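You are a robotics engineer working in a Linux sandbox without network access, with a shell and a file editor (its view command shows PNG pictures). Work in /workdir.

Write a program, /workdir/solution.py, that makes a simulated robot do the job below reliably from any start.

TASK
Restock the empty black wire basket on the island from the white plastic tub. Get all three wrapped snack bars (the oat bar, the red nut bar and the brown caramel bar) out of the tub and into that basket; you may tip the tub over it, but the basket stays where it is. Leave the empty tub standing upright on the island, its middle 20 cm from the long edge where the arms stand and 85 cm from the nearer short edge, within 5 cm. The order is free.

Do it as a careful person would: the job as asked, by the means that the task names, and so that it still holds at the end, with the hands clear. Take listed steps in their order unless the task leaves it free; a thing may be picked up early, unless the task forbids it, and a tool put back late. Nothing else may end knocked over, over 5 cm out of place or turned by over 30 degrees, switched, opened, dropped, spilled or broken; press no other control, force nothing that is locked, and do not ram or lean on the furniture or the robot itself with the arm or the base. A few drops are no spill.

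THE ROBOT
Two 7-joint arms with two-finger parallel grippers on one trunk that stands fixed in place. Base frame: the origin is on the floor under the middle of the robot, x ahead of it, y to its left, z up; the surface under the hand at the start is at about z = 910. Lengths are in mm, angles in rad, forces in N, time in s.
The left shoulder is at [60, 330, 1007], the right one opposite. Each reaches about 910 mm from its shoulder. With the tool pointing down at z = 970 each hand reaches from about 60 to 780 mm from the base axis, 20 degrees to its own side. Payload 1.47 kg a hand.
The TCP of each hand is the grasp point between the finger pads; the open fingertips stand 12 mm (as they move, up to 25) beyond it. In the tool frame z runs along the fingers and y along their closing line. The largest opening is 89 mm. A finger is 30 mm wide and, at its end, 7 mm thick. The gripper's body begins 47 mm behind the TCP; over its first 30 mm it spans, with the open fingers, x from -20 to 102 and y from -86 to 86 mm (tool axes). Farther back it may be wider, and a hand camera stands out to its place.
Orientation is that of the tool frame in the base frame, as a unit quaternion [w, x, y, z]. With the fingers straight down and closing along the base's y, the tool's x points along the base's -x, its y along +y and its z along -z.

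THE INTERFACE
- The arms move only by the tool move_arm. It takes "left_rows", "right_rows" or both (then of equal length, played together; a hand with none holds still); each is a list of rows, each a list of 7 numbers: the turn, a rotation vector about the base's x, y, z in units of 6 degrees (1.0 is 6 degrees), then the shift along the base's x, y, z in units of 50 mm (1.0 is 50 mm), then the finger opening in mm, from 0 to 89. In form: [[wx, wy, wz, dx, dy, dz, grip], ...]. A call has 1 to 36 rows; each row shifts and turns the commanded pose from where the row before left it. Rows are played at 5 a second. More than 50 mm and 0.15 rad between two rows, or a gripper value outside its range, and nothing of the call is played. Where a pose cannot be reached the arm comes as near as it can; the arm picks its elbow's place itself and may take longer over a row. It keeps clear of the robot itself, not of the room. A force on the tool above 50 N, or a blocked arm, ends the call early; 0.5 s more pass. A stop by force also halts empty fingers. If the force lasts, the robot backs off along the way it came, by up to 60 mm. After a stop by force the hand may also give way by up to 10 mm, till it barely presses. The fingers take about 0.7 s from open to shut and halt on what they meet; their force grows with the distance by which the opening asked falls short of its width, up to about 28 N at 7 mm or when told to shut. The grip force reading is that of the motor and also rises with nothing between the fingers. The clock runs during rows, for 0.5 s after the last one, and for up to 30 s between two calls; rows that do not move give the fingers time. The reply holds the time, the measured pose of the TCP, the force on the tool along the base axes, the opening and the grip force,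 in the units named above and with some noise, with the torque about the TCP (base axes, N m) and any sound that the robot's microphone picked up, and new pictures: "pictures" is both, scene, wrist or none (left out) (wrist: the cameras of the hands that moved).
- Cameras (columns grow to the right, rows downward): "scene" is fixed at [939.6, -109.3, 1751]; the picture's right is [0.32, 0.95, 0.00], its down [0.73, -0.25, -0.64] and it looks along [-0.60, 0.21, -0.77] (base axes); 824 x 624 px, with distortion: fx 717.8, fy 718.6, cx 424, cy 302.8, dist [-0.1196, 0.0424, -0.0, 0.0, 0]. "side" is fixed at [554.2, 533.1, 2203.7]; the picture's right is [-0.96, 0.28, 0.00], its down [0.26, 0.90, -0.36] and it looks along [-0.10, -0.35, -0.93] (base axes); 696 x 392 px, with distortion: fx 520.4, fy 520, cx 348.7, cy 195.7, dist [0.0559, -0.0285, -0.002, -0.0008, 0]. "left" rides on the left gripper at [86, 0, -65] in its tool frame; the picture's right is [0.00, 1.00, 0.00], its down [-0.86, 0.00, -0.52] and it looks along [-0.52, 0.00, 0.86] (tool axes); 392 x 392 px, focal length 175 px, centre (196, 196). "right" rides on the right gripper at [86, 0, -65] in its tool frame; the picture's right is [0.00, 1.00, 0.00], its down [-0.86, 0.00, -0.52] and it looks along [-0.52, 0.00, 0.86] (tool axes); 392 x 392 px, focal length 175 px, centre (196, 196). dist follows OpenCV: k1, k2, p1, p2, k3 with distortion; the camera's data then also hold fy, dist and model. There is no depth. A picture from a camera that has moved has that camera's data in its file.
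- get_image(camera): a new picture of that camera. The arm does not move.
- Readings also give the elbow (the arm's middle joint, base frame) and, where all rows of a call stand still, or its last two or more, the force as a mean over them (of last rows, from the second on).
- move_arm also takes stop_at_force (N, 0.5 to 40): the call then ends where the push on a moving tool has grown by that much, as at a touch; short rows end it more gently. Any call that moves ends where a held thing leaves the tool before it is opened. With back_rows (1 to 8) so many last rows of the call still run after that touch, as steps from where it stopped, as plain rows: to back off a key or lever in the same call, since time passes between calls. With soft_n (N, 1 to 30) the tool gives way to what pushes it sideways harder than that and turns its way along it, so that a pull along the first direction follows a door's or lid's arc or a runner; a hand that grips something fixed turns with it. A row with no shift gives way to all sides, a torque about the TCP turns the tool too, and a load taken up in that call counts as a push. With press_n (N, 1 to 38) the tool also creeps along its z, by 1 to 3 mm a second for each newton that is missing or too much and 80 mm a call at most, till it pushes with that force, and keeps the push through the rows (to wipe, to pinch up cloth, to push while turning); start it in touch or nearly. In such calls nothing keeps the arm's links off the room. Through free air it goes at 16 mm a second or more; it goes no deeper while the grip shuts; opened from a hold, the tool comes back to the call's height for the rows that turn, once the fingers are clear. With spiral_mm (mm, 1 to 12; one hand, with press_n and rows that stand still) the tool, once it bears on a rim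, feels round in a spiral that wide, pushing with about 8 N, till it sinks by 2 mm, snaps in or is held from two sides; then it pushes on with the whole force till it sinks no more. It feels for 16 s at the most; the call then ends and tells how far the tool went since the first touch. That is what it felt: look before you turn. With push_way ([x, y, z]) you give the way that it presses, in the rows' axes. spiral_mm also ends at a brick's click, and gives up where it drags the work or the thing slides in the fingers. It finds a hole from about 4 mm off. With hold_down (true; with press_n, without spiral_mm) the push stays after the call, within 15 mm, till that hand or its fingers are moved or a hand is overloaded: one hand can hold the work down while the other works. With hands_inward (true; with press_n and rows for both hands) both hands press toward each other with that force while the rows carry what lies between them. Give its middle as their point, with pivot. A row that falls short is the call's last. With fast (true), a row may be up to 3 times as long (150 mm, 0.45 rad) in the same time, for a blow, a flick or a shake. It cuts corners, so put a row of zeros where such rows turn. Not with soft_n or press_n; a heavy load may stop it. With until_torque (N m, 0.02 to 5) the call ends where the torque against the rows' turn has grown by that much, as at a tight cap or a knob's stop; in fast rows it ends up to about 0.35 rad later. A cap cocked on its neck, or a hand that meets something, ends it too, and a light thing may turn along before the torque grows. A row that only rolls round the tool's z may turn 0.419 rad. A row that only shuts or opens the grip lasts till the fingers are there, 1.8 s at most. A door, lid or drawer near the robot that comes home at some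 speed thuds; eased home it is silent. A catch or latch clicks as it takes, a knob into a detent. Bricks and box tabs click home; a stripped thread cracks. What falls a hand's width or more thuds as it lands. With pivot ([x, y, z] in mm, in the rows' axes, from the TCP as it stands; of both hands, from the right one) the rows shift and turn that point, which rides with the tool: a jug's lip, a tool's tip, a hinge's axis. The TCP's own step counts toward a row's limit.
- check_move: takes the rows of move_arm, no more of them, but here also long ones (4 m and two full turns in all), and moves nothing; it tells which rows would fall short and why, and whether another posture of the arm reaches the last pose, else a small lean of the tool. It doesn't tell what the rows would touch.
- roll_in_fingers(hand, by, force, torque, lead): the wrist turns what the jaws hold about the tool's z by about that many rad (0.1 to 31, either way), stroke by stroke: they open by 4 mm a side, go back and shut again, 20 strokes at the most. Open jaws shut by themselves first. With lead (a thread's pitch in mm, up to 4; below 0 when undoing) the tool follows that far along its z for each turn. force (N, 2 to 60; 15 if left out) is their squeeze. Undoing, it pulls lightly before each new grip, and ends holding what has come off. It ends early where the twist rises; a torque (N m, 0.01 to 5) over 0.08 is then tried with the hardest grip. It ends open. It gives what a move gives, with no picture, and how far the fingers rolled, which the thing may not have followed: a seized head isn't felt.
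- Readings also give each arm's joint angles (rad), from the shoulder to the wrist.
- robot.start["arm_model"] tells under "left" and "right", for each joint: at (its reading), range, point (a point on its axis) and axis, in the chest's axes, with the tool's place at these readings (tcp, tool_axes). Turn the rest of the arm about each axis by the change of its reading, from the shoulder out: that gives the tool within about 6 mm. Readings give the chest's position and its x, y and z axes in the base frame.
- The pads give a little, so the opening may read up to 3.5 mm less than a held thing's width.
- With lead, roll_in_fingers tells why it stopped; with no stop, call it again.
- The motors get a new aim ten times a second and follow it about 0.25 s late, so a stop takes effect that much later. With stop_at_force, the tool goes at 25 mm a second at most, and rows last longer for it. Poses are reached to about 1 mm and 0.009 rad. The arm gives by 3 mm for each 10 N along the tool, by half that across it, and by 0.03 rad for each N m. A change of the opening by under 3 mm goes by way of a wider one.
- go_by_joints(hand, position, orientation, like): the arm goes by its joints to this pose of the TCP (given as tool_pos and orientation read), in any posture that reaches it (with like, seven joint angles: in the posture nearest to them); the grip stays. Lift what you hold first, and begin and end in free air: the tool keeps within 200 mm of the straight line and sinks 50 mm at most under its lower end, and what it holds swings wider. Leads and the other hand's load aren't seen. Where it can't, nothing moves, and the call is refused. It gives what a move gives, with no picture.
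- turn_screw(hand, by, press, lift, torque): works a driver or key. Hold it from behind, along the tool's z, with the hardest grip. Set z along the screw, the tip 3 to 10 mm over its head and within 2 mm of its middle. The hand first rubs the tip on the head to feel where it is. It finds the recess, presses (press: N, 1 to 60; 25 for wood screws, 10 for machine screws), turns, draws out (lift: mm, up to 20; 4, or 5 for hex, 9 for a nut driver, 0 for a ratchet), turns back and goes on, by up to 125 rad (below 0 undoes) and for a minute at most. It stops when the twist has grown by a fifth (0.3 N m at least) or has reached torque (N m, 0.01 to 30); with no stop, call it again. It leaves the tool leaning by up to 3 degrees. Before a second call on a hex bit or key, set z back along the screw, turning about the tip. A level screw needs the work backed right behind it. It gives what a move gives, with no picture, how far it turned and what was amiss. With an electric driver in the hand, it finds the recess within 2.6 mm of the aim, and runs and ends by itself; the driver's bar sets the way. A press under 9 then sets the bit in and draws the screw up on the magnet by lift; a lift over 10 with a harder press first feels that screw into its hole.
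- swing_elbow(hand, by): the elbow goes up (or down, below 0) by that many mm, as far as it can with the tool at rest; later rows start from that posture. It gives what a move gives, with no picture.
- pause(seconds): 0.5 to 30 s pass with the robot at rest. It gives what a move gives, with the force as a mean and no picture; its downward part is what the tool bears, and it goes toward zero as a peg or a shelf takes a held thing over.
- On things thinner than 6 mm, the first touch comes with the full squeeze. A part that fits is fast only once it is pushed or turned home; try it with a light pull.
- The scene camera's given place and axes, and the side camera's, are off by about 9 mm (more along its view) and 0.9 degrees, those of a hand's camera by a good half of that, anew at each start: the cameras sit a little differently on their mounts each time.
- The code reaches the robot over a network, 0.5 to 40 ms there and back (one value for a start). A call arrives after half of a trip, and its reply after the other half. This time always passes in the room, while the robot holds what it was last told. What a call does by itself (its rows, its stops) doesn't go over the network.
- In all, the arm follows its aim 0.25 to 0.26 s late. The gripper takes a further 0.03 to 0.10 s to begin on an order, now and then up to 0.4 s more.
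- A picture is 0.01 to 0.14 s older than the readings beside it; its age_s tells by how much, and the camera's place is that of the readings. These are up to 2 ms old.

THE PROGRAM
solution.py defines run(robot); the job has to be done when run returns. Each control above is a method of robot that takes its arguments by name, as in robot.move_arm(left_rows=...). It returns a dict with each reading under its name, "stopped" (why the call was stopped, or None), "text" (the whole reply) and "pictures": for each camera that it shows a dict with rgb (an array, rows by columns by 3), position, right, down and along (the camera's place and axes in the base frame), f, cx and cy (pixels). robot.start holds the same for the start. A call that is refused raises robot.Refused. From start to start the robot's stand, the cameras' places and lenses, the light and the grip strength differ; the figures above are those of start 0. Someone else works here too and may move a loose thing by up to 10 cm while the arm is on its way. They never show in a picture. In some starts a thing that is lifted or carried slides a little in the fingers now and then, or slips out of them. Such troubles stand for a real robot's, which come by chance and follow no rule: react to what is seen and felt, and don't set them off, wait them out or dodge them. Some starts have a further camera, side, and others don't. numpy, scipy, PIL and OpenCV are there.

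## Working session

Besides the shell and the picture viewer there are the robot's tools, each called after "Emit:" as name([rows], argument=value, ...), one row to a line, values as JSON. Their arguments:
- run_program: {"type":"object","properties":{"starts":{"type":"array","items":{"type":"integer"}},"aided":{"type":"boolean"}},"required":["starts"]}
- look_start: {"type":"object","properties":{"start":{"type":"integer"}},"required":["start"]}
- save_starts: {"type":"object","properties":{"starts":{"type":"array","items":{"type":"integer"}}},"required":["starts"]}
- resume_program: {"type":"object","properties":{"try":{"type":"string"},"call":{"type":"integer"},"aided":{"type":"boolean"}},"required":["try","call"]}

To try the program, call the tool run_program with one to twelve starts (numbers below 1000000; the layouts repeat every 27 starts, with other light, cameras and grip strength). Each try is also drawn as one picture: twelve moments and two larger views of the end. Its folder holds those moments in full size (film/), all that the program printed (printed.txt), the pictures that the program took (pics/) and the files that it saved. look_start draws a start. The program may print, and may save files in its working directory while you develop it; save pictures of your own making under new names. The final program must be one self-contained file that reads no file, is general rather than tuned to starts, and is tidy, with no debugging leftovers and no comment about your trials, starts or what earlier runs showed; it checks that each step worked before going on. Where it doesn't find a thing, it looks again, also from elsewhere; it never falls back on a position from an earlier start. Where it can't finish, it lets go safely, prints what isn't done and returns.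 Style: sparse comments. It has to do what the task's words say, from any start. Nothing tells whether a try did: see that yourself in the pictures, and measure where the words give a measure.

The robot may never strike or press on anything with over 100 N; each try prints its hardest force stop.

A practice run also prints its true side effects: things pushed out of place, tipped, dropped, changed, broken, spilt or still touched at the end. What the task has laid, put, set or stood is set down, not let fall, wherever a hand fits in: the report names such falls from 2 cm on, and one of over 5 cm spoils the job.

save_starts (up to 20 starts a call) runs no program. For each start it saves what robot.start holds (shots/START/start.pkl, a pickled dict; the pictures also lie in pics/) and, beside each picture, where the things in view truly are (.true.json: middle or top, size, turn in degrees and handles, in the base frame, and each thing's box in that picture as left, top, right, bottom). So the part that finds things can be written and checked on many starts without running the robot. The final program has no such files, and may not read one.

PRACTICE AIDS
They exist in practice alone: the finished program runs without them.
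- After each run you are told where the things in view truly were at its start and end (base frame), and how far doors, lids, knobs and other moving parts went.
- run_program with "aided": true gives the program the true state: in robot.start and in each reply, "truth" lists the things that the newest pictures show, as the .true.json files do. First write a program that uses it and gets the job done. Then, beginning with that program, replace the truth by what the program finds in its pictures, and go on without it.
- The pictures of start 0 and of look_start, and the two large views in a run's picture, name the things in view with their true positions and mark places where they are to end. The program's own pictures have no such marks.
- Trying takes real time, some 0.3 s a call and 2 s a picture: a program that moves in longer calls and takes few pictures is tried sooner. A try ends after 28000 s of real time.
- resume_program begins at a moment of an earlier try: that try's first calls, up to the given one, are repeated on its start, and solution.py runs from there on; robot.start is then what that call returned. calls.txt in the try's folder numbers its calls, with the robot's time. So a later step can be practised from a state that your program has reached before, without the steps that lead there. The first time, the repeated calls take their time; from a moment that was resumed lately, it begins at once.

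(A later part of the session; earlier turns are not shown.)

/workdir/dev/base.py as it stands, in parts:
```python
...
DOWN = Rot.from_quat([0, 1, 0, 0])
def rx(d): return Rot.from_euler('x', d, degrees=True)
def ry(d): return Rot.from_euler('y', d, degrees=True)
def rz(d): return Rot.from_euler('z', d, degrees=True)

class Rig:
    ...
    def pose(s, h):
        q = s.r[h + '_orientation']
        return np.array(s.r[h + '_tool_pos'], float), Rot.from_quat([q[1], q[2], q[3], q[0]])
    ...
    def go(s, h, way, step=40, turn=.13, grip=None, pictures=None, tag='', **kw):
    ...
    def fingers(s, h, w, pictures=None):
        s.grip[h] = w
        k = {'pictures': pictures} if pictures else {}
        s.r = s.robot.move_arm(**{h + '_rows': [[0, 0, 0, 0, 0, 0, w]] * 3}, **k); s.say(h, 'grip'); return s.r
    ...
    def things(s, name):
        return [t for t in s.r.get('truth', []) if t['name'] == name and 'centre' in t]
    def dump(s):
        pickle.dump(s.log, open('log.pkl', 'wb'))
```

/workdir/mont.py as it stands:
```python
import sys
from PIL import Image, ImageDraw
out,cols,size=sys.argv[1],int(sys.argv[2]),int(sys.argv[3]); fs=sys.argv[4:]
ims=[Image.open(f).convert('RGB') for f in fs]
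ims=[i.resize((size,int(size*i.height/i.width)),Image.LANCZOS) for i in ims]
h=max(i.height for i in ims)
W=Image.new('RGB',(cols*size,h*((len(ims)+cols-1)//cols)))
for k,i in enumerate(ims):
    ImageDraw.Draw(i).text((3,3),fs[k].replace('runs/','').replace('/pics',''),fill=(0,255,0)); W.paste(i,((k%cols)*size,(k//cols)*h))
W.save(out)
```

View /workdir/pics/a.png

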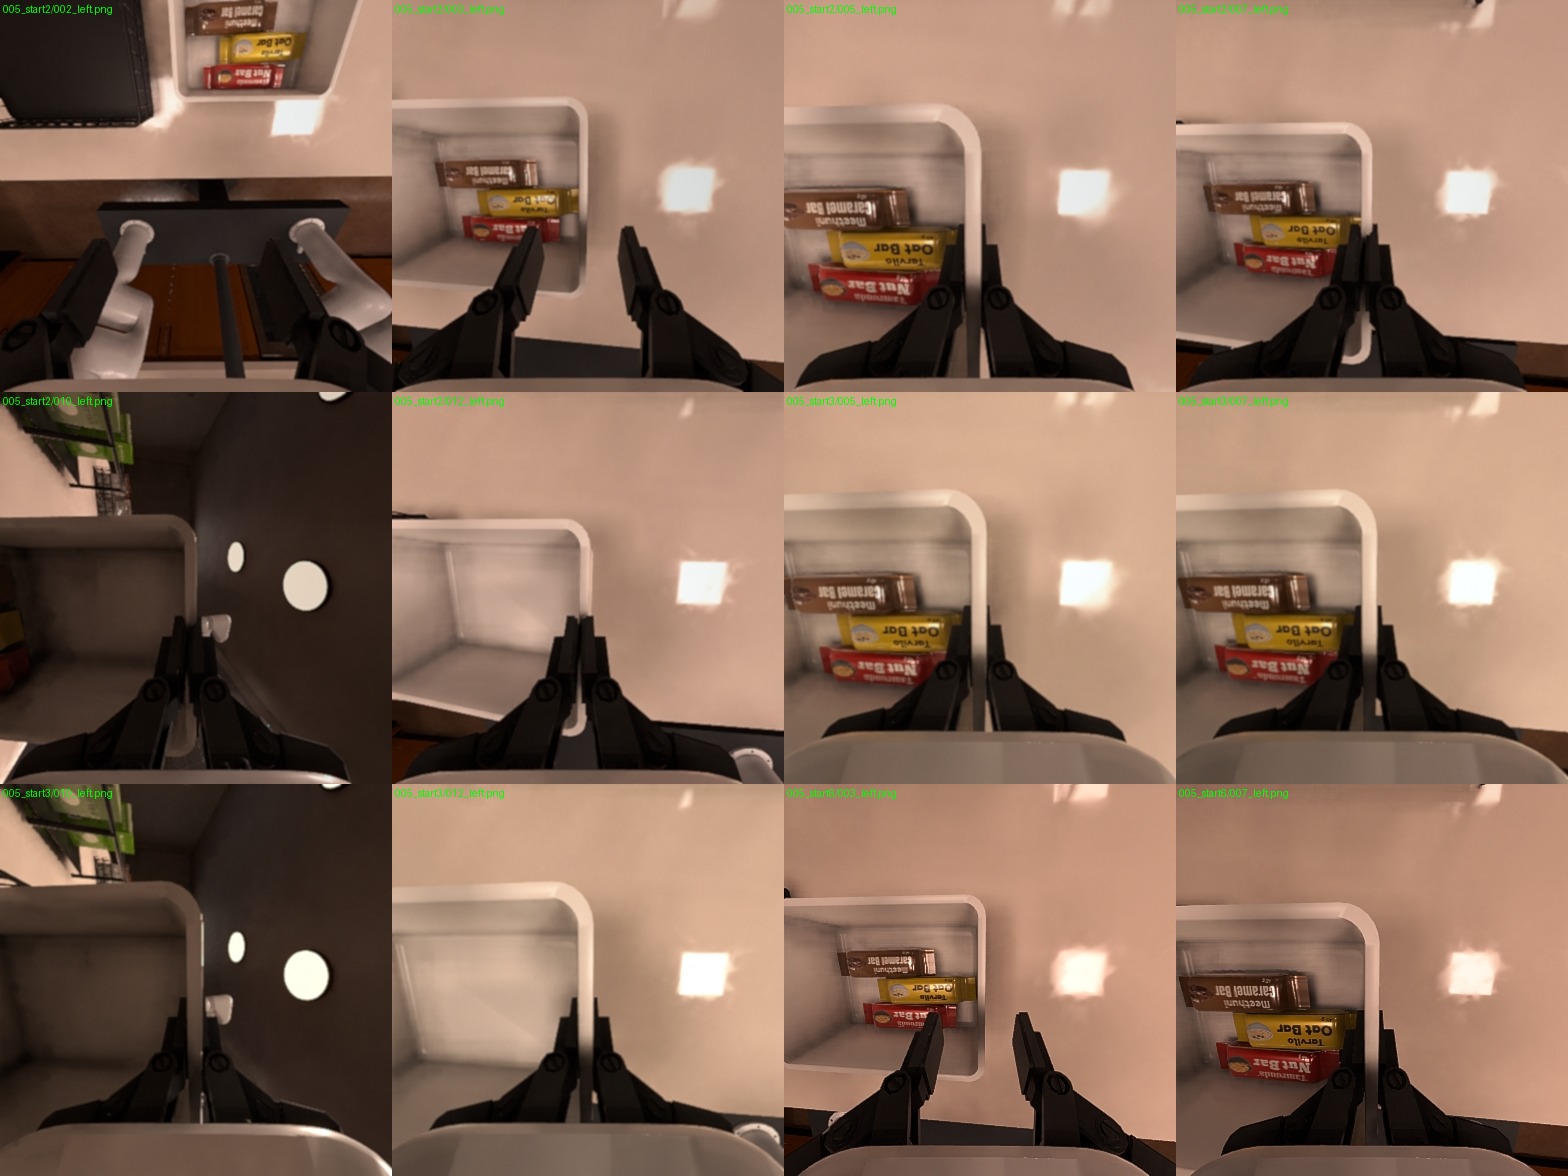

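```bash
cd /workdir; python3 - <<'E'
import pickle,numpy as np
from scipy.spatial.transform import Rotation as Rot
for s in range(0,40,3):
    d=pickle.load(open(f'shots/{s}/start.pkl','rb'))
    o=[]
    for h in('left','right'):
        p=d['pictures'][h]; q=d[h+'_orientation']; R=Rot.from_quat([q[1],q[2],q[3],q[0]])
        o+=[np.round(R.inv().apply(p['position']-d[h+'_tool_pos'])), np.round(R.inv().apply(p['along']),2), p['f'], p.get('dist')]
    print(s,*o, d['pictures']['scene']['f'], d['pictures']['scene'].get('model'), d['pictures']['scene'].get('dist'), d['pictures']['side'].get('model'))
E
cat > dev/e4.py <<'E'
OUT=[]
def tub(g):
    return g.things('white tub')[0]
def show(g, tag):
    print('   #', tag, [(t['name'][:3],[int(v) for v in t['centre']],int(t['yaw']),t['tilt']) for t in g.r.get('truth',[]) if 'centre' in t and t['name'] in ('white tub','snack bar','cookie basket')], [l for l in g.r['text'].split('\n') if 'sound' in l or 'hear' in l])
def run(robot):
    import builtins
    f=open('log.txt','w'); real=builtins.print
    globals()['print']=lambda *a: real(*a,file=f,flush=True)
    try: main(robot)
    finally: real(*OUT)
def main(robot):
    g = Rig(robot); h='left'
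    t = tub(g); c = np.array(t['centre'])
    g.go('right', [((300, -380, 1250), DOWN)])
    g.go(h, [((380,250,1230), rz(90)*DOWN),((470,320,1200), ry(-25)*rz(179)*DOWN)], pictures='both'); show(g,'turned')
    b = g.things('cookie basket'); b = np.array(b[0]['centre'])
    print(robot.check_move(left_rows=[[0,0,0,2,-12,-3,50],[0,0,0,0,-4,0,50]]))
    g.go(h, [((500,60,1170), ry(-25)*rz(179)*DOWN)], pictures='both'); show(g,'overtub')
    Rg = rx(5)*ry(-20)*rz(180)*DOWN
    pg = np.array([0,-96,58.])
    for k in range(3):
        t = tub(g); T = rz(t['yaw']-90 if t['yaw']>0 else t['yaw']+90); o = np.array([t['centre'][0],t['centre'][1],910.])
        g.go(h, [(o+T.apply(pg-80*Rg.apply([0,0,1])), T*Rg)], grip=50, pictures='both', tag='hover'); show(g,'hover')
        if np.linalg.norm(np.array(tub(g)['centre'][:2])-o[:2])<3: break
    if np.linalg.norm(o[:2]-c[:2])>5: OUT.append(f'MOVED {o[:2]-c[:2]} yaw {t["yaw"]} k={k}')
    g.go(h, [(o+T.apply(pg), T*Rg)], step=15, tag='down')
    g.fingers(h, 0, pictures='both'); show(g,'shut')
    def at(F, th):
        T = rx(-th); o = np.array(F)-T.apply([0,92,0]); return o+T.apply(pg), T*Rg
    def flat(x,y,z,yaw): return np.array([x,y,910+z])+rz(yaw).apply(pg), rz(yaw)*Rg
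    B = np.array([b[0],b[1],910.]); G=(b[0]-30,b[1]-510)
    seq = [('lift',[(o+T.apply(pg)+[0,0,40], T*Rg)]), ('lift2',[flat(b[0]-40,b[1]-270,145,0)]), ('over',[at(B+[0,0,145],0)]), ('t60',[at(B+[0,-20,110],30),at(B+[0,-45,45],60)]),
      ('t112',[at(B+[0,-70,20],85),at(B+[0,-70,38],100),at(B+[0,-70,56],112)]), ('up2',[at(B+[0,-90,100],112),at(B+[0,-90,150],112)]),('back',[at(B+[0,0,140],45),at(B+[0,0,145],0)]),('away',[flat(G[0],b[1]-290,145,-45)]),('goal',[flat(*G,55,-90)]),('low',[flat(*G,20,-90)])]
    last=None
    for tag,w in seq:
        g.go(h, w, step=20, turn=.07, pictures='both', tag=tag); show(g,tag)
        p,R=g.pose(h); err=np.linalg.norm(p-w[-1][0])
        rel=np.round(R.inv().apply(np.array(tub(g)['centre'])-p)) if g.things('white tub') else None
        print('      err', np.round(err), 'rel', rel)
        if g.r['stopped'] or g.r[h+'_gripper_width']<1 or err>15:
            OUT.append(f"LOST {tag} t={g.r['time']} {g.r['stopped']} w={g.r[h+'_gripper_width']} err={err:.0f}")
            print('LOST', g.r['text'][-600:]); g.r = robot.pause(seconds=1); g.fingers(h,0,pictures='both'); show(g,'lost'); g.dump(); return
        if last is None or np.abs(rel-last).max()>2.5: OUT.append(f'{tag}{rel}')
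        last=rel
    g.go(h, [flat(*G,-10,-90)], step=5, stop_at_force=3)
    g.fingers(h, 50)
    p,R=g.pose(h)
    g.go(h, [(p-100*R.apply([0,0,1]), R)], pictures='both'); show(g,'end')
    g.go(h, [((500,150,1180), ry(-25)*rz(179)*DOWN)], pictures='both'); show(g,'end2')
    g.dump()
E
cat dev/base.py dev/e4.py > solution.py
```

```text
0 [ 86.   0. -65.] [-0.52 -0.    0.86] 175.3 None [ 88.  -0. -66.] [-0.52 -0.    0.86] 175.3 None 717.8 radial [-0.1196  0.0424 -0.      0.      0.    ] radial
3 [ 86.  -0. -66.] [-0.52  0.    0.86] 175.3 None [ 86.   1. -66.] [-0.52  0.    0.86] 175.3 None 755.6 radial [-0.1196  0.0424 -0.      0.      0.    ] radial
6 [ 87.   0. -66.] [-0.52 -0.    0.86] 175.3 None [ 86.  -1. -66.] [-0.52 -0.    0.86] 175.3 None 756.4 radial [-0.1196  0.0424 -0.      0.      0.    ] radial
9 [ 86.  -0. -65.] [-0.52  0.    0.86] 175.3 None [ 86.  -1. -65.] [-0.52  0.    0.86] 175.3 None 765.8 radial [-0.1196  0.0424 -0.      0.      0.    ] radial
12 [ 86.   0. -65.] [-0.52 -0.    0.86] 175.3 None [ 87.   1. -65.] [-0.52 -0.    0.86] 175.3 None 684.4 radial [-0.1196  0.0424 -0.      0.      0.    ] radial
15 [ 86.   0. -66.] [-0.52 -0.    0.86] 175.3 None [ 87.  -1. -65.] [-0.52 -0.    0.86] 175.3 None 749.4 radial [-0.1196  0.0424 -0.      0.      0.    ] radial
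18 [ 87.  -0. -65.] [-0.52  0.    0.86] 175.3 None [ 86.   1. -65.] [-0.52  0.    0.86] 175.3 None 631.3 radial [-0.1196  0.0424 -0.      0.      0.    ] radial
21 [ 87.   0. -66.] [-0.52 -0.    0.86] 175.3 None [ 86.  -1. -65.] [-0.52 -0.    0.86] 175.3 None 612.2 radial [-0.1196  0.0424 -0.      0.      0.    ] radial
24 [ 86.   0. -66.] [-0.52  0.    0.86] 175.3 None [ 86.  -1. -65.] [-0.52  0.    0.86] 175.3 None 765.8 radial [-0.1196  0.0424 -0.      0.      0.    ] radial
27 [ 86.   0. -65.] [-0.52  0.    0.86] 175.3 None [ 86.  -0. -66.] [-0.52  0.    0.86] 175.3 None 740.8 radial [-0.1196  0.0424 -0.      0.      0.    ] radial
30 [ 86.  -0. -65.] [-0.52  0.    0.86] 175.3 None [ 87.  -0. -65.] [-0.52  0.    0.86] 175.3 None 722.0 radial [-0.1196  0.0424 -0.      0.      0.    ] radial
33 [ 86.  -0. -65.] [-0.52 -0.    0.86] 175.3 None [ 87.   0. -66.] [-0.52 -0.    0.86] 175.3 None 739.9 radial [-0.1196  0.0424 -0.      0.      0.    ] radial
36 [ 87.   0. -66.] [-0.52  0.    0.86] 175.3 None [ 85.  -1. -66.] [-0.52  0.    0.86] 175.3 None 637.2 radial [-0.1196  0.0424 -0.      0.      0.    ] radial
39 [ 86.   0. -65.] [-0.52  0.    0.86] 175.3 None [ 87.  -0. -65.] [-0.52  0.    0.86] 175.3 None 699.8 radial [-0.1196  0.0424 -0.      0.      0.    ] radial
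```

Emit:
run_program(starts=[11,12,13,14,15,16,17,18,19,20,21,22], aided=true)

```text
start 11: the program ran to its end; ended at 52 s after 21 calls; force stops 0; side effects: none; picture: runs/006_start11/film.png
truly, at the start (base frame, mm): snack bar middle [586.0, -5.0, 924.0], turned 92.0 degrees; cookie basket top [600.0, 300.0, 915.0], turned 90.0 degrees; snack bar middle [618.0, 45.0, 924.0], turned 92.0 degrees; snack bar middle [551.0, 20.0, 924.0], turned 90.0 degrees; white tub middle [599.0, 20.0, 952.0], turned 90.0 degrees; cookie basket middle [600.0, 300.0, 955.0], turned 90.0 degrees
truly, at the end (base frame, mm): snack bar middle [582.0, 342.0, 925.0], turned -90.0 degrees; cookie basket top [600.0, 300.0, 915.0], turned 90.0 degrees; snack bar middle [620.0, 337.0, 925.0], turned -90.0 degrees; snack bar middle [541.0, 332.0, 925.0], turned -91.0 degrees; white tub middle [570.0, -210.0, 952.0], turned 0.0 degrees; island snack end top [560.0, -800.0, 910.0], turned 90.0 degrees; cookie basket middle [600.0, 300.0, 955.0], turned 90.0 degrees
lift[ -9. -94.  24.]

start 12: the program ran to its end; ended at 52 s after 21 calls; force stops 0; side effects: none; picture: runs/006_start12/film.png
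truly, at the start (base frame, mm): snack bar middle [536.0, -5.0, 924.0], turned 92.0 degrees; cookie basket top [550.0, 300.0, 915.0], turned 90.0 degrees; snack bar middle [568.0, 45.0, 924.0], turned 92.0 degrees; snack bar middle [501.0, 20.0, 924.0], turned 90.0 degrees; white tub middle [549.0, 20.0, 952.0], turned 90.0 degrees; cookie basket middle [550.0, 300.0, 955.0], turned 90.0 degrees
truly, at the end (base frame, mm): snack bar middle [535.0, 337.0, 925.0], turned -89.0 degrees; cookie basket top [550.0, 300.0, 915.0], turned 90.0 degrees; snack bar middle [570.0, 335.0, 925.0], turned -91.0 degrees; snack bar middle [494.0, 340.0, 925.0], turned -89.0 degrees; white tub middle [520.0, -208.0, 952.0], turned 0.0 degrees; island snack end top [510.0, -800.0, 910.0], turned 90.0 degrees; cookie basket middle [550.0, 300.0, 955.0], turned 90.0 degrees; wrapped cup sleeve middle [880.0, 290.0, 1187.0], turned 90.0 degrees
lift[-10. -94.  22.]

start 13: the program ran to its end; ended at 51 s after 21 calls; force stops 0; side effects: none; picture: runs/006_start13/film.png
truly, at the start (base frame, mm): snack bar middle [586.0, -55.0, 924.0], turned 92.0 degrees; cookie basket top [600.0, 250.0, 915.0], turned 90.0 degrees; snack bar middle [618.0, -5.0, 924.0], turned 92.0 degrees; snack bar middle [551.0, -30.0, 924.0], turned 90.0 degrees; white tub middle [599.0, -30.0, 952.0], turned 90.0 degrees
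truly, at the end (base frame, mm): snack bar middle [581.0, 288.0, 925.0], turned -89.0 degrees; cookie basket top [600.0, 250.0, 915.0], turned 90.0 degrees; snack bar middle [619.0, 286.0, 925.0], turned -90.0 degrees; snack bar middle [544.0, 286.0, 925.0], turned -91.0 degrees; white tub middle [570.0, -256.0, 952.0], turned 0.0 degrees; island snack end top [560.0, -850.0, 910.0], turned 90.0 degrees; cookie basket middle [600.0, 250.0, 955.0], turned 90.0 degrees; wrapped cup sleeve middle [930.0, 240.0, 1187.0], turned 90.0 degrees
lift[-12. -94.  24.]

start 14: the program ran to its end; ended at 54 s after 21 calls; force stops 0; side effects: none; picture: runs/006_start14/film.png
truly, at the start (base frame, mm): snack bar middle [586.0, -4.0, 924.0], turned 92.0 degrees; cookie basket top [600.0, 300.0, 915.0], turned 90.0 degrees; snack bar middle [618.0, 45.0, 924.0], turned 92.0 degrees; snack bar middle [551.0, 20.0, 924.0], turned 90.0 degrees; white tub middle [599.0, 20.0, 952.0], turned 90.0 degrees; cookie basket middle [600.0, 300.0, 955.0], turned 90.0 degrees
truly, at the end (base frame, mm): snack bar middle [584.0, 341.0, 925.0], turned -93.0 degrees; cookie basket top [600.0, 300.0, 915.0], turned 90.0 degrees; snack bar middle [624.0, 333.0, 925.0], turned -92.0 degrees; snack bar middle [546.0, 336.0, 925.0], turned -90.0 degrees; white tub middle [571.0, -211.0, 952.0], turned 0.0 degrees; island snack end top [560.0, -800.0, 910.0], turned 90.0 degrees; cookie basket middle [600.0, 300.0, 955.0], turned 90.0 degrees
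lift[ -9. -94.  23.]

start 15: the program ran to its end; ended at 52 s after 21 calls; force stops 0; side effects: none; picture: runs/006_start15/film.png
truly, at the start (base frame, mm): snack bar middle [536.0, -5.0, 924.0], turned 92.0 degrees; cookie basket top [550.0, 300.0, 915.0], turned 90.0 degrees; snack bar middle [568.0, 45.0, 924.0], turned 92.0 degrees; snack bar middle [501.0, 20.0, 924.0], turned 90.0 degrees; white tub middle [549.0, 20.0, 952.0], turned 90.0 degrees; island snack end top [510.0, -800.0, 910.0], turned 90.0 degrees; cookie basket middle [550.0, 300.0, 955.0], turned 90.0 degrees
truly, at the end (base frame, mm): snack bar middle [528.0, 331.0, 925.0], turned -88.0 degrees; cookie basket top [550.0, 300.0, 915.0], turned 90.0 degrees; snack bar middle [566.0, 334.0, 925.0], turned -89.0 degrees; snack bar middle [488.0, 332.0, 925.0], turned -82.0 degrees; white tub middle [520.0, -210.0, 952.0], turned 0.0 degrees; island snack end top [510.0, -800.0, 910.0], turned 90.0 degrees; cookie basket middle [550.0, 300.0, 955.0], turned 90.0 degrees; wrapped cup sleeve middle [880.0, 290.0, 1187.0], turned 90.0 degrees
lift[ -9. -94.  24.] t60[-10. -94.  29.]

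start 16: the program ran to its end; ended at 52 s after 21 calls; force stops 0; side effects: none; picture: runs/006_start16/film.png
truly, at the start (base frame, mm): snack bar middle [586.0, -55.0, 924.0], turned 92.0 degrees; cookie basket top [600.0, 250.0, 915.0], turned 90.0 degrees; snack bar middle [618.0, -5.0, 924.0], turned 92.0 degrees; snack bar middle [551.0, -30.0, 924.0], turned 90.0 degrees; white tub middle [599.0, -30.0, 952.0], turned 90.0 degrees; island snack end top [560.0, -850.0, 910.0], turned 90.0 degrees; cookie basket middle [600.0, 250.0, 955.0], turned 90.0 degrees
truly, at the end (base frame, mm): snack bar middle [578.0, 294.0, 925.0], turned -90.0 degrees; cookie basket top [600.0, 250.0, 915.0], turned 90.0 degrees; snack bar middle [619.0, 287.0, 925.0], turned -93.0 degrees; snack bar middle [541.0, 289.0, 925.0], turned -91.0 degrees; white tub middle [570.0, -260.0, 952.0], turned 0.0 degrees; island snack end top [560.0, -850.0, 910.0], turned 90.0 degrees; cookie basket middle [600.0, 250.0, 955.0], turned 90.0 degrees; wrapped cup sleeve middle [930.0, 240.0, 1187.0], turned 90.0 degrees
lift[ -9. -94.  22.]

start 17: the program ran to its end; ended at 42 s after 17 calls; force stops 0; side effects: none; picture: runs/006_start17/film.png
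truly, at the start (base frame, mm): snack bar middle [586.0, -4.0, 924.0], turned 92.0 degrees; cookie basket top [600.0, 300.0, 915.0], turned 90.0 degrees; snack bar middle [618.0, 45.0, 924.0], turned 92.0 degrees; snack bar middle [551.0, 20.0, 924.0], turned 90.0 degrees; white tub middle [599.0, 20.0, 952.0], turned 90.0 degrees; cookie basket middle [600.0, 300.0, 955.0], turned 90.0 degrees
truly, at the end (base frame, mm): snack bar middle [586.0, 336.0, 925.0], turned -88.0 degrees; cookie basket top [600.0, 300.0, 915.0], turned 90.0 degrees; snack bar middle [622.0, 339.0, 925.0], turned -90.0 degrees; snack bar middle [545.0, 331.0, 925.0], turned -87.0 degrees; white tub middle [576.0, 16.0, 952.0], turned 42.0 degrees; island snack end top [560.0, -800.0, 910.0], turned 90.0 degrees; cookie basket middle [600.0, 300.0, 955.0], turned 90.0 degrees
lift[ -6. -94.  22.] t112[ -8. -94.  27.] LOST away t=40.0 None w=0.3 err=1

start 18: the program ran to its end; ended at 54 s after 21 calls; force stops 0; side effects: none; picture: runs/006_start18/film.png
truly, at the start (base frame, mm): snack bar middle [586.0, -54.0, 924.0], turned 92.0 degrees; cookie basket top [600.0, 250.0, 915.0], turned 90.0 degrees; snack bar middle [618.0, -5.0, 924.0], turned 92.0 degrees; snack bar middle [551.0, -30.0, 924.0], turned 90.0 degrees; white tub middle [599.0, -30.0, 952.0], turned 90.0 degrees; island snack end top [560.0, -850.0, 910.0], turned 90.0 degrees
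truly, at the end (base frame, mm): snack bar middle [582.0, 277.0, 925.0], turned -87.0 degrees; cookie basket top [600.0, 250.0, 915.0], turned 90.0 degrees; snack bar middle [617.0, 279.0, 925.0], turned -89.0 degrees; snack bar middle [545.0, 278.0, 925.0], turned -90.0 degrees; white tub middle [570.0, -260.0, 952.0], turned -1.0 degrees; island snack end top [560.0, -850.0, 910.0], turned 90.0 degrees; cookie basket middle [600.0, 250.0, 955.0], turned 90.0 degrees; wrapped cup sleeve middle [930.0, 240.0, 1187.0], turned 90.0 degrees
lift[ -9. -94.  23.] t112[-10. -94.  28.] up2[ -8. -94.  21.] back[-10. -94.  28.] away[-12. -94.  31.]

start 19: the program ran to its end; ended at 52 s after 21 calls; force stops 0; side effects: none; picture: runs/006_start19/film.png
truly, at the start (base frame, mm): snack bar middle [586.0, -5.0, 924.0], turned 92.0 degrees; cookie basket top [600.0, 300.0, 915.0], turned 90.0 degrees; snack bar middle [618.0, 45.0, 924.0], turned 92.0 degrees; snack bar middle [551.0, 20.0, 924.0], turned 90.0 degrees; white tub middle [599.0, 20.0, 952.0], turned 90.0 degrees
truly, at the end (base frame, mm): snack bar middle [585.0, 342.0, 925.0], turned -91.0 degrees; cookie basket top [600.0, 300.0, 915.0], turned 90.0 degrees; snack bar middle [623.0, 333.0, 925.0], turned -90.0 degrees; snack bar middle [545.0, 334.0, 925.0], turned -90.0 degrees; white tub middle [569.0, -212.0, 952.0], turned 0.0 degrees; island snack end top [560.0, -800.0, 910.0], turned 90.0 degrees; cookie basket middle [600.0, 300.0, 955.0], turned 90.0 degrees
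lift[ -8. -94.  26.]

start 20: the program ran to its end; ended at 53 s after 21 calls; force stops 0; side effects: none; picture: runs/006_start20/film.png
truly, at the start (base frame, mm): snack bar middle [586.0, -54.0, 924.0], turned 92.0 degrees; cookie basket top [600.0, 250.0, 915.0], turned 90.0 degrees; snack bar middle [618.0, -5.0, 924.0], turned 92.0 degrees; snack bar middle [551.0, -30.0, 924.0], turned 90.0 degrees; white tub middle [599.0, -30.0, 952.0], turned 90.0 degrees; island snack end top [560.0, -850.0, 910.0], turned 90.0 degrees; cookie basket middle [600.0, 250.0, 955.0], turned 90.0 degrees
truly, at the end (base frame, mm): snack bar middle [577.0, 285.0, 925.0], turned -87.0 degrees; cookie basket top [600.0, 250.0, 915.0], turned 90.0 degrees; snack bar middle [618.0, 282.0, 925.0], turned -89.0 degrees; snack bar middle [540.0, 279.0, 925.0], turned -85.0 degrees; white tub middle [570.0, -262.0, 952.0], turned 0.0 degrees; island snack end top [560.0, -850.0, 910.0], turned 90.0 degrees; cookie basket middle [600.0, 250.0, 955.0], turned 90.0 degrees; wrapped cup sleeve middle [930.0, 240.0, 1187.0], turned 90.0 degrees
lift[ -8. -94.  26.] t112[ -8. -94.  29.]

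start 21: the program ran to its end; ended at 54 s after 21 calls; force stops 0; side effects: none; picture: runs/006_start21/film.png
truly, at the start (base frame, mm): snack bar middle [586.0, -5.0, 924.0], turned 92.0 degrees; cookie basket top [600.0, 300.0, 915.0], turned 90.0 degrees; snack bar middle [618.0, 45.0, 924.0], turned 92.0 degrees; snack bar middle [551.0, 20.0, 924.0], turned 90.0 degrees; white tub middle [599.0, 20.0, 952.0], turned 90.0 degrees; island snack end top [560.0, -800.0, 910.0], turned 90.0 degrees; cookie basket middle [600.0, 300.0, 955.0], turned 90.0 degrees
truly, at the end (base frame, mm): snack bar middle [584.0, 339.0, 925.0], turned -89.0 degrees; cookie basket top [600.0, 300.0, 915.0], turned 90.0 degrees; snack bar middle [621.0, 340.0, 925.0], turned -90.0 degrees; snack bar middle [543.0, 330.0, 925.0], turned -91.0 degrees; white tub middle [570.0, -211.0, 952.0], turned 0.0 degrees; island snack end top [560.0, -800.0, 910.0], turned 90.0 degrees; cookie basket middle [600.0, 300.0, 955.0], turned 90.0 degrees
lift[ -7. -94.  23.]

start 22: the program ran to its end; ended at 49 s after 21 calls; force stops 0; side effects: none; picture: runs/006_start22/film.png
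truly, at the start (base frame, mm): snack bar middle [586.0, -4.0, 924.0], turned 92.0 degrees; cookie basket top [600.0, 300.0, 915.0], turned 90.0 degrees; snack bar middle [618.0, 45.0, 924.0], turned 92.0 degrees; snack bar middle [551.0, 20.0, 924.0], turned 90.0 degrees; white tub middle [599.0, 20.0, 952.0], turned 90.0 degrees
truly, at the end (base frame, mm): snack bar middle [580.0, 339.0, 925.0], turned -89.0 degrees; cookie basket top [600.0, 300.0, 915.0], turned 90.0 degrees; snack bar middle [618.0, 335.0, 925.0], turned -89.0 degrees; snack bar middle [545.0, 329.0, 925.0], turned -89.0 degrees; white tub middle [572.0, -210.0, 952.0], turned -1.0 degrees; island snack end top [560.0, -800.0, 910.0], turned 90.0 degrees; cookie basket middle [600.0, 300.0, 955.0], turned 90.0 degrees
lift[-10. -93.  27.]
```

```bash
cd /workdir/runs/; grep -v "err" 006_start17/log.txt | cut -c1-260 | sed -n '4p;20,32p'; tail -5 006_start17/log.txt | cut -c1-300; sed -n 4,8p 006_start17/log.txt | cut -c1-1200; cd ..;  python3 mont.py pics/a.png 4 392 runs/006_start17/pics/00[245]_left.png runs/006_start17/pics/01[457]_left.png runs/006_start13/pics/00[245]_left.png runs/006_start13/pics/01[1]_left.png runs/006_start13/pics/02[01]_left.png
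```

```text
{'stopped': None, 'text': 'left hand would fall short: row 1, 2 (row 1: the arm is stretched; short by 75.0 mm and 0.0 rad; no clear posture reaches the last pose from here)', 'left hand would fall short': 'row 1, 2 (row 1: the arm is stretched; short by 75.0 
t112 t 28.7 left [600.1, 354.2, 1118.6] F [0.4, 0.6, -2.5] T [0.09, 0.0, 0.03] w 3.2 21.2 q [-0.15, 0.39, -0.45, 1.94, 1.79, 2.02, -0.56] stop None {}
   # t112 [('sna', [586, 335, 934], -90, 165), ('sna', [621, 338, 934], -89, 167), ('sna', [549, 329, 936], -84, 164), ('whi', [602, 300, 1037], -89, 112), ('coo', [600, 300, 955], 90, 0)] []
up2 t 30.5 left [599.8, 333.6, 1211.9] F [-0.4, 0.4, -1.6] T [0.07, -0.04, -0.02] w 3.2 21.0 q [-0.11, 0.21, -0.43, 1.92, 1.82, 1.89, -0.37] stop None {}
   # up2 [('sna', [586, 336, 925], -88, 177), ('sna', [622, 339, 925], -90, 178), ('sna', [545, 331, 925], -87, 179), ('whi', [601, 280, 1130], -90, 112), ('coo', [600, 300, 955], 90, 0)] []
back t 36.9 left [599.7, 111.0, 1112.9] F [-0.3, 0.0, -1.0] T [-0.14, -0.01, 0.01] w 3.2 21.4 q [0.43, 0.14, 0.04, 1.56, -0.24, 1.18, 0.51] stop None {}
   # back [('sna', [586, 336, 925], -88, 177), ('sna', [622, 339, 925], -90, 178), ('sna', [545, 331, 925], -87, 179), ('whi', [602, 207, 1092], 89, 2), ('coo', [600, 300, 955], 90, 0)] []
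away t 40.0 left [501.1, -57.3, 1113.2] F [0.1, 0.2, -0.8] T [0.0, 0.0, -0.02] w 0.3 12.2 q [0.54, 0.1, 0.22, 1.63, -0.1, 1.07, -0.02] stop None {}
   # away [('sna', [586, 336, 925], -88, 177), ('sna', [622, 339, 925], -90, 178), ('sna', [545, 331, 925], -87, 179), ('whi', [572, 13, 960], 41, 4), ('coo', [600, 300, 955], 90, 0)] []
LOST sp_force: 12.2
left_joint angles: [0.543, 0.098, 0.215, 1.628, -0.105, 1.068, -0.017]
left_elbow: [119.8, 280.3, 1293.3]
right_tool_pos: [299.1, -381.2, 1249.3]
right_orientation: [0.0, -0.001, 1.0, 0.0]
left joints allow a turn about the tool's z of: [2.967, -2.967]
chest position: [-0.1, -0.2, 1007.0]
chest axes: [[1.0, 0.0, 0.0], [0.0, 1.0, 0.0], [0.0, 0.0, 1.0]]
grip t 42.2 left [501.2, -56.8, 1113.6] F [0.0, -0.1, 0.3] T [-0.03, -0.01, 0.03] w 0.3 17.8 q [0.54, 0.1, 0.22, 1.63, -0.1, 1.07, -0.02] stop stopped in row 1 (left hand): the held thing left the tool; the commanded pose is now the measured one {}
   # lost [('sna', [586, 336, 925], -88, 177), ('sna', [622, 339, 925], -90, 178), ('sna', [545, 331, 925], -87, 179), ('whi', [576, 16, 952], 42, 0), ('coo', [600, 300, 955], 90, 0)] []
{'stopped': None, 'text': 'left hand would fall short: row 1, 2 (row 1: the arm is stretched; short by 75.0 mm and 0.0 rad; no clear posture reaches the last pose from here)', 'left hand would fall short': 'row 1, 2 (row 1: the arm is stretched; short by 75.0 mm and 0.0 rad; no clear posture reaches the last pose from here)', 'truth': [{'name': 'snack bar', 'centre': [586.0, -4.0, 924.0], 'size': [125.0, 34.0, 21.0], 'yaw': 92.0, 'tilt': 0, 'foot_top_z': [914.0, 935.0]}, {'name': 'cookie basket', 'top': [600.0, 300.0, 915.0], 'size': [230.0, 190.0], 'yaw': 90.0}, {'name': 'snack bar', 'centre': [618.0, 45.0, 924.0], 'size': [125.0, 34.0, 21.0], 'yaw':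 92.0, 'tilt': 0, 'foot_top_z': [914.0, 935.0]}, {'name': 'snack bar', 'centre': [551.0, 20.0, 924.0], 'size': [125.0, 34.0, 21.0], 'yaw': 90.0, 'tilt': 0, 'foot_top_z': [914.0, 935.0]}, {'name': 'white tub', 'centre': [599.0, 20.0, 952.0], 'size': [200.0, 150.0, 85.0], 'yaw': 90.0, 'tilt': 0, 'foot_top_z': [910.0, 995.0]}, {'name': 'cookie basket', 'centre': [600.0, 300.0, 955.0], 'size': [260.0, 220.0, 90.0], 'yaw': 90.0, 'tilt': 0, 'foot_top_z': [910.0, 1000.0]}], 'pictures': {}}
 t 9.8 left [501.0, 58.8, 1169.6] F [-0.4, 0.2, -0.4] T [0.0, 0.01, -0.01] w 88.5 0.0 q [0.61, -0.13, 0.05, 1.74, -0.28, 1.19, 0.7] stop None {}
   # overtub [('sna', [586, -4, 924], 92, 0), ('sna', [618, 45, 924], 92, 0), ('sna', [551, 20, 924], 90, 0), ('whi', [599, 20, 952], 90, 0), ('coo', [600, 300, 955], 90, 0)] []
hover t 12.3 left [572.6, -81.4, 1045.4] F [0.6, -0.2, -0.4] T [0.03, 0.03, 0.0] w 50.2 0.1 q [0.7, 0.49, 0.1, 1.24, -0.38, 1.25, 0.87] stop None {}
   # hover [('sna', [586, -4, 924], 92, 0), ('sna', [618, 45, 924], 92, 0), ('sna', [551, 20, 924], 90, 0), ('whi', [599, 20, 952], 90, 0), ('coo', [600, 300, 955], 90, 0)] []
```

View /workdir/pics/a.png

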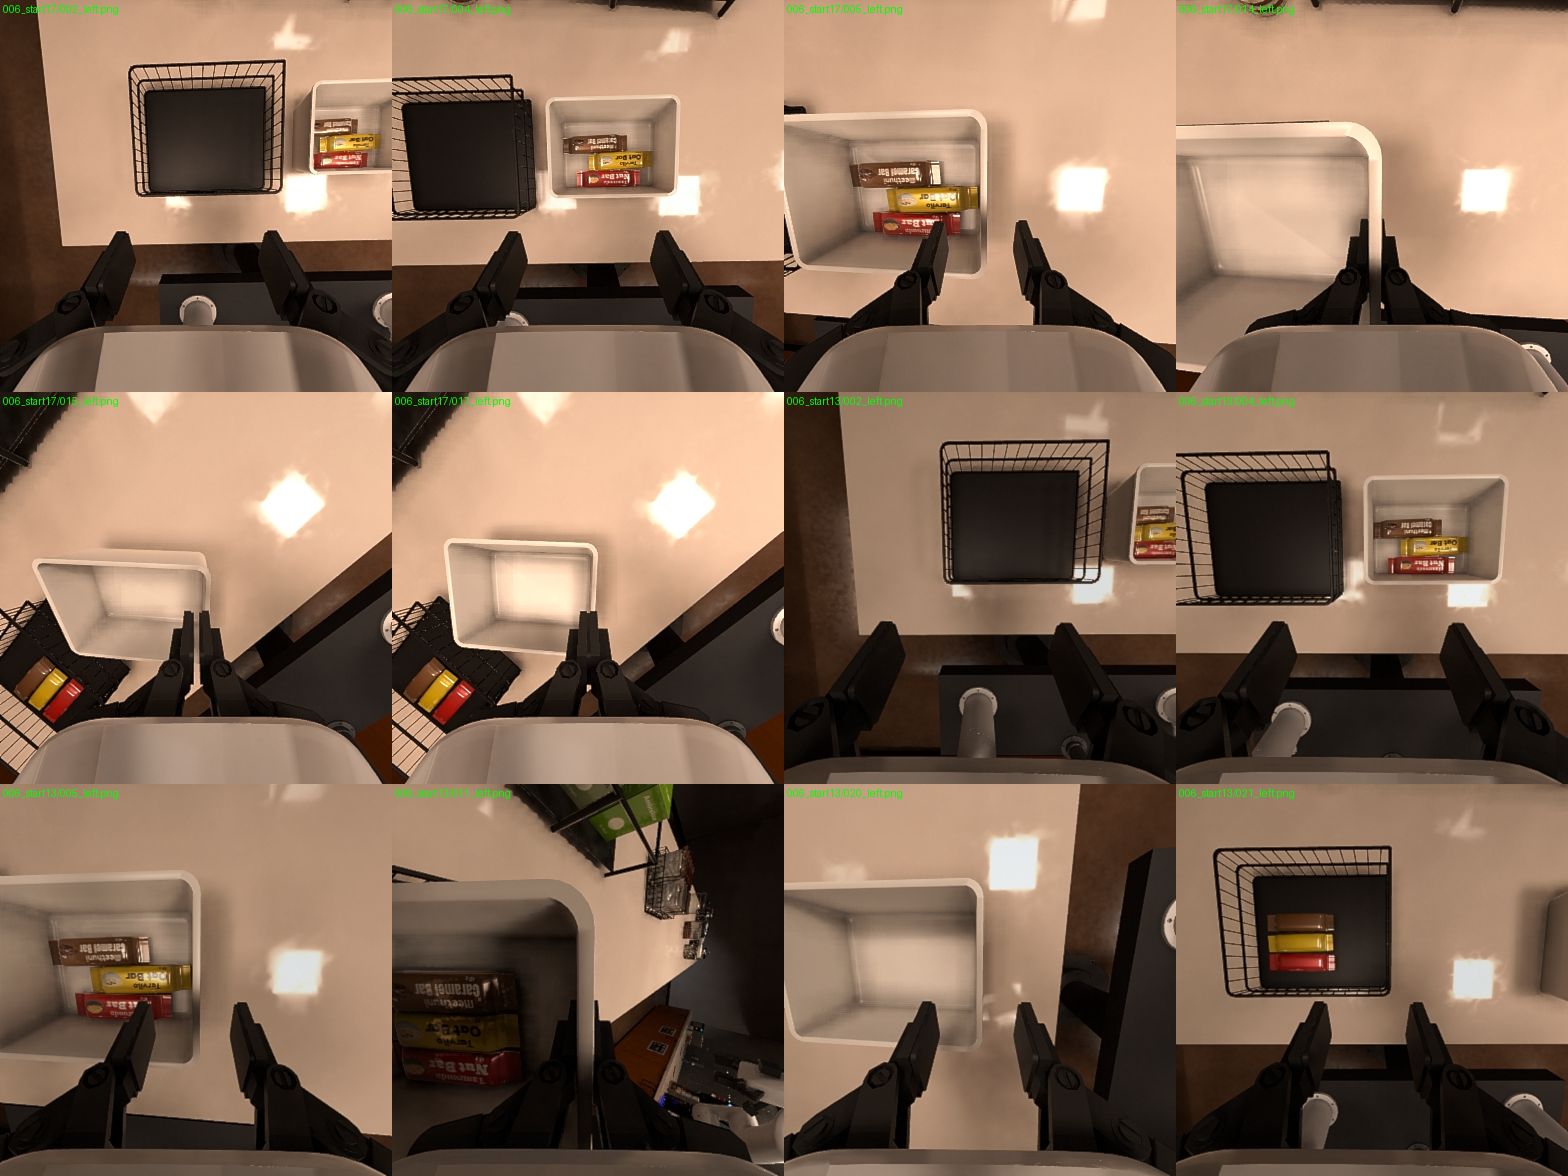

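```bash
cd /workdir; cat > dev/chk.py <<'E'
import cv2,numpy as np
fs=['runs/006_start13/pics/004_left.png','runs/006_start17/pics/004_left.png','runs/006_start21/pics/004_left.png','runs/006_start15/pics/004_left.png']
rows=[]
for f in fs:
    im=cv2.imread(f).astype(np.float32); b=cv2.GaussianBlur(im,(0,0),1.5)+4
    ch=np.log(b[...,0]/b[...,2]); ch-=np.median(ch[20:240])
    rows.append(np.vstack([im[40:260],np.repeat(np.clip(128+ch*600,0,255)[40:260,:,None],3,2)]))
top=np.hstack(rows)
rows=[]
for s in (13,17,21,15):
    im=cv2.imread(f'shots/{s}/pics/000_scene.png').astype(np.float32); im=cv2.resize(im,(392,297),interpolation=cv2.INTER_AREA); b=cv2.GaussianBlur(im,(0,0),.8)+4
    ch=np.log(b[...,0]/b[...,2]); g=b.mean(2); ch-=np.median(ch[g>np.percentile(g,70)])
    rows.append(np.repeat(np.clip(128+ch*600,0,255)[:,:,None],3,2))
cv2.imwrite('pics/a.png',np.vstack([top,np.hstack(rows)]).astype(np.uint8))
a=cv2.resize(cv2.imread('runs/006_start17/pics/002_left.png')[50:210,115:300],None,fx=4,fy=4,interpolation=cv2.INTER_CUBIC)
b=cv2.resize(cv2.imread('shots/15/pics/000_scene.png')[370:590,340:600],(756,640),interpolation=cv2.INTER_CUBIC)
cv2.imwrite('pics/b.png',np.hstack([a,b]))
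E
python3 dev/chk.py
```

```text
(no output)
```

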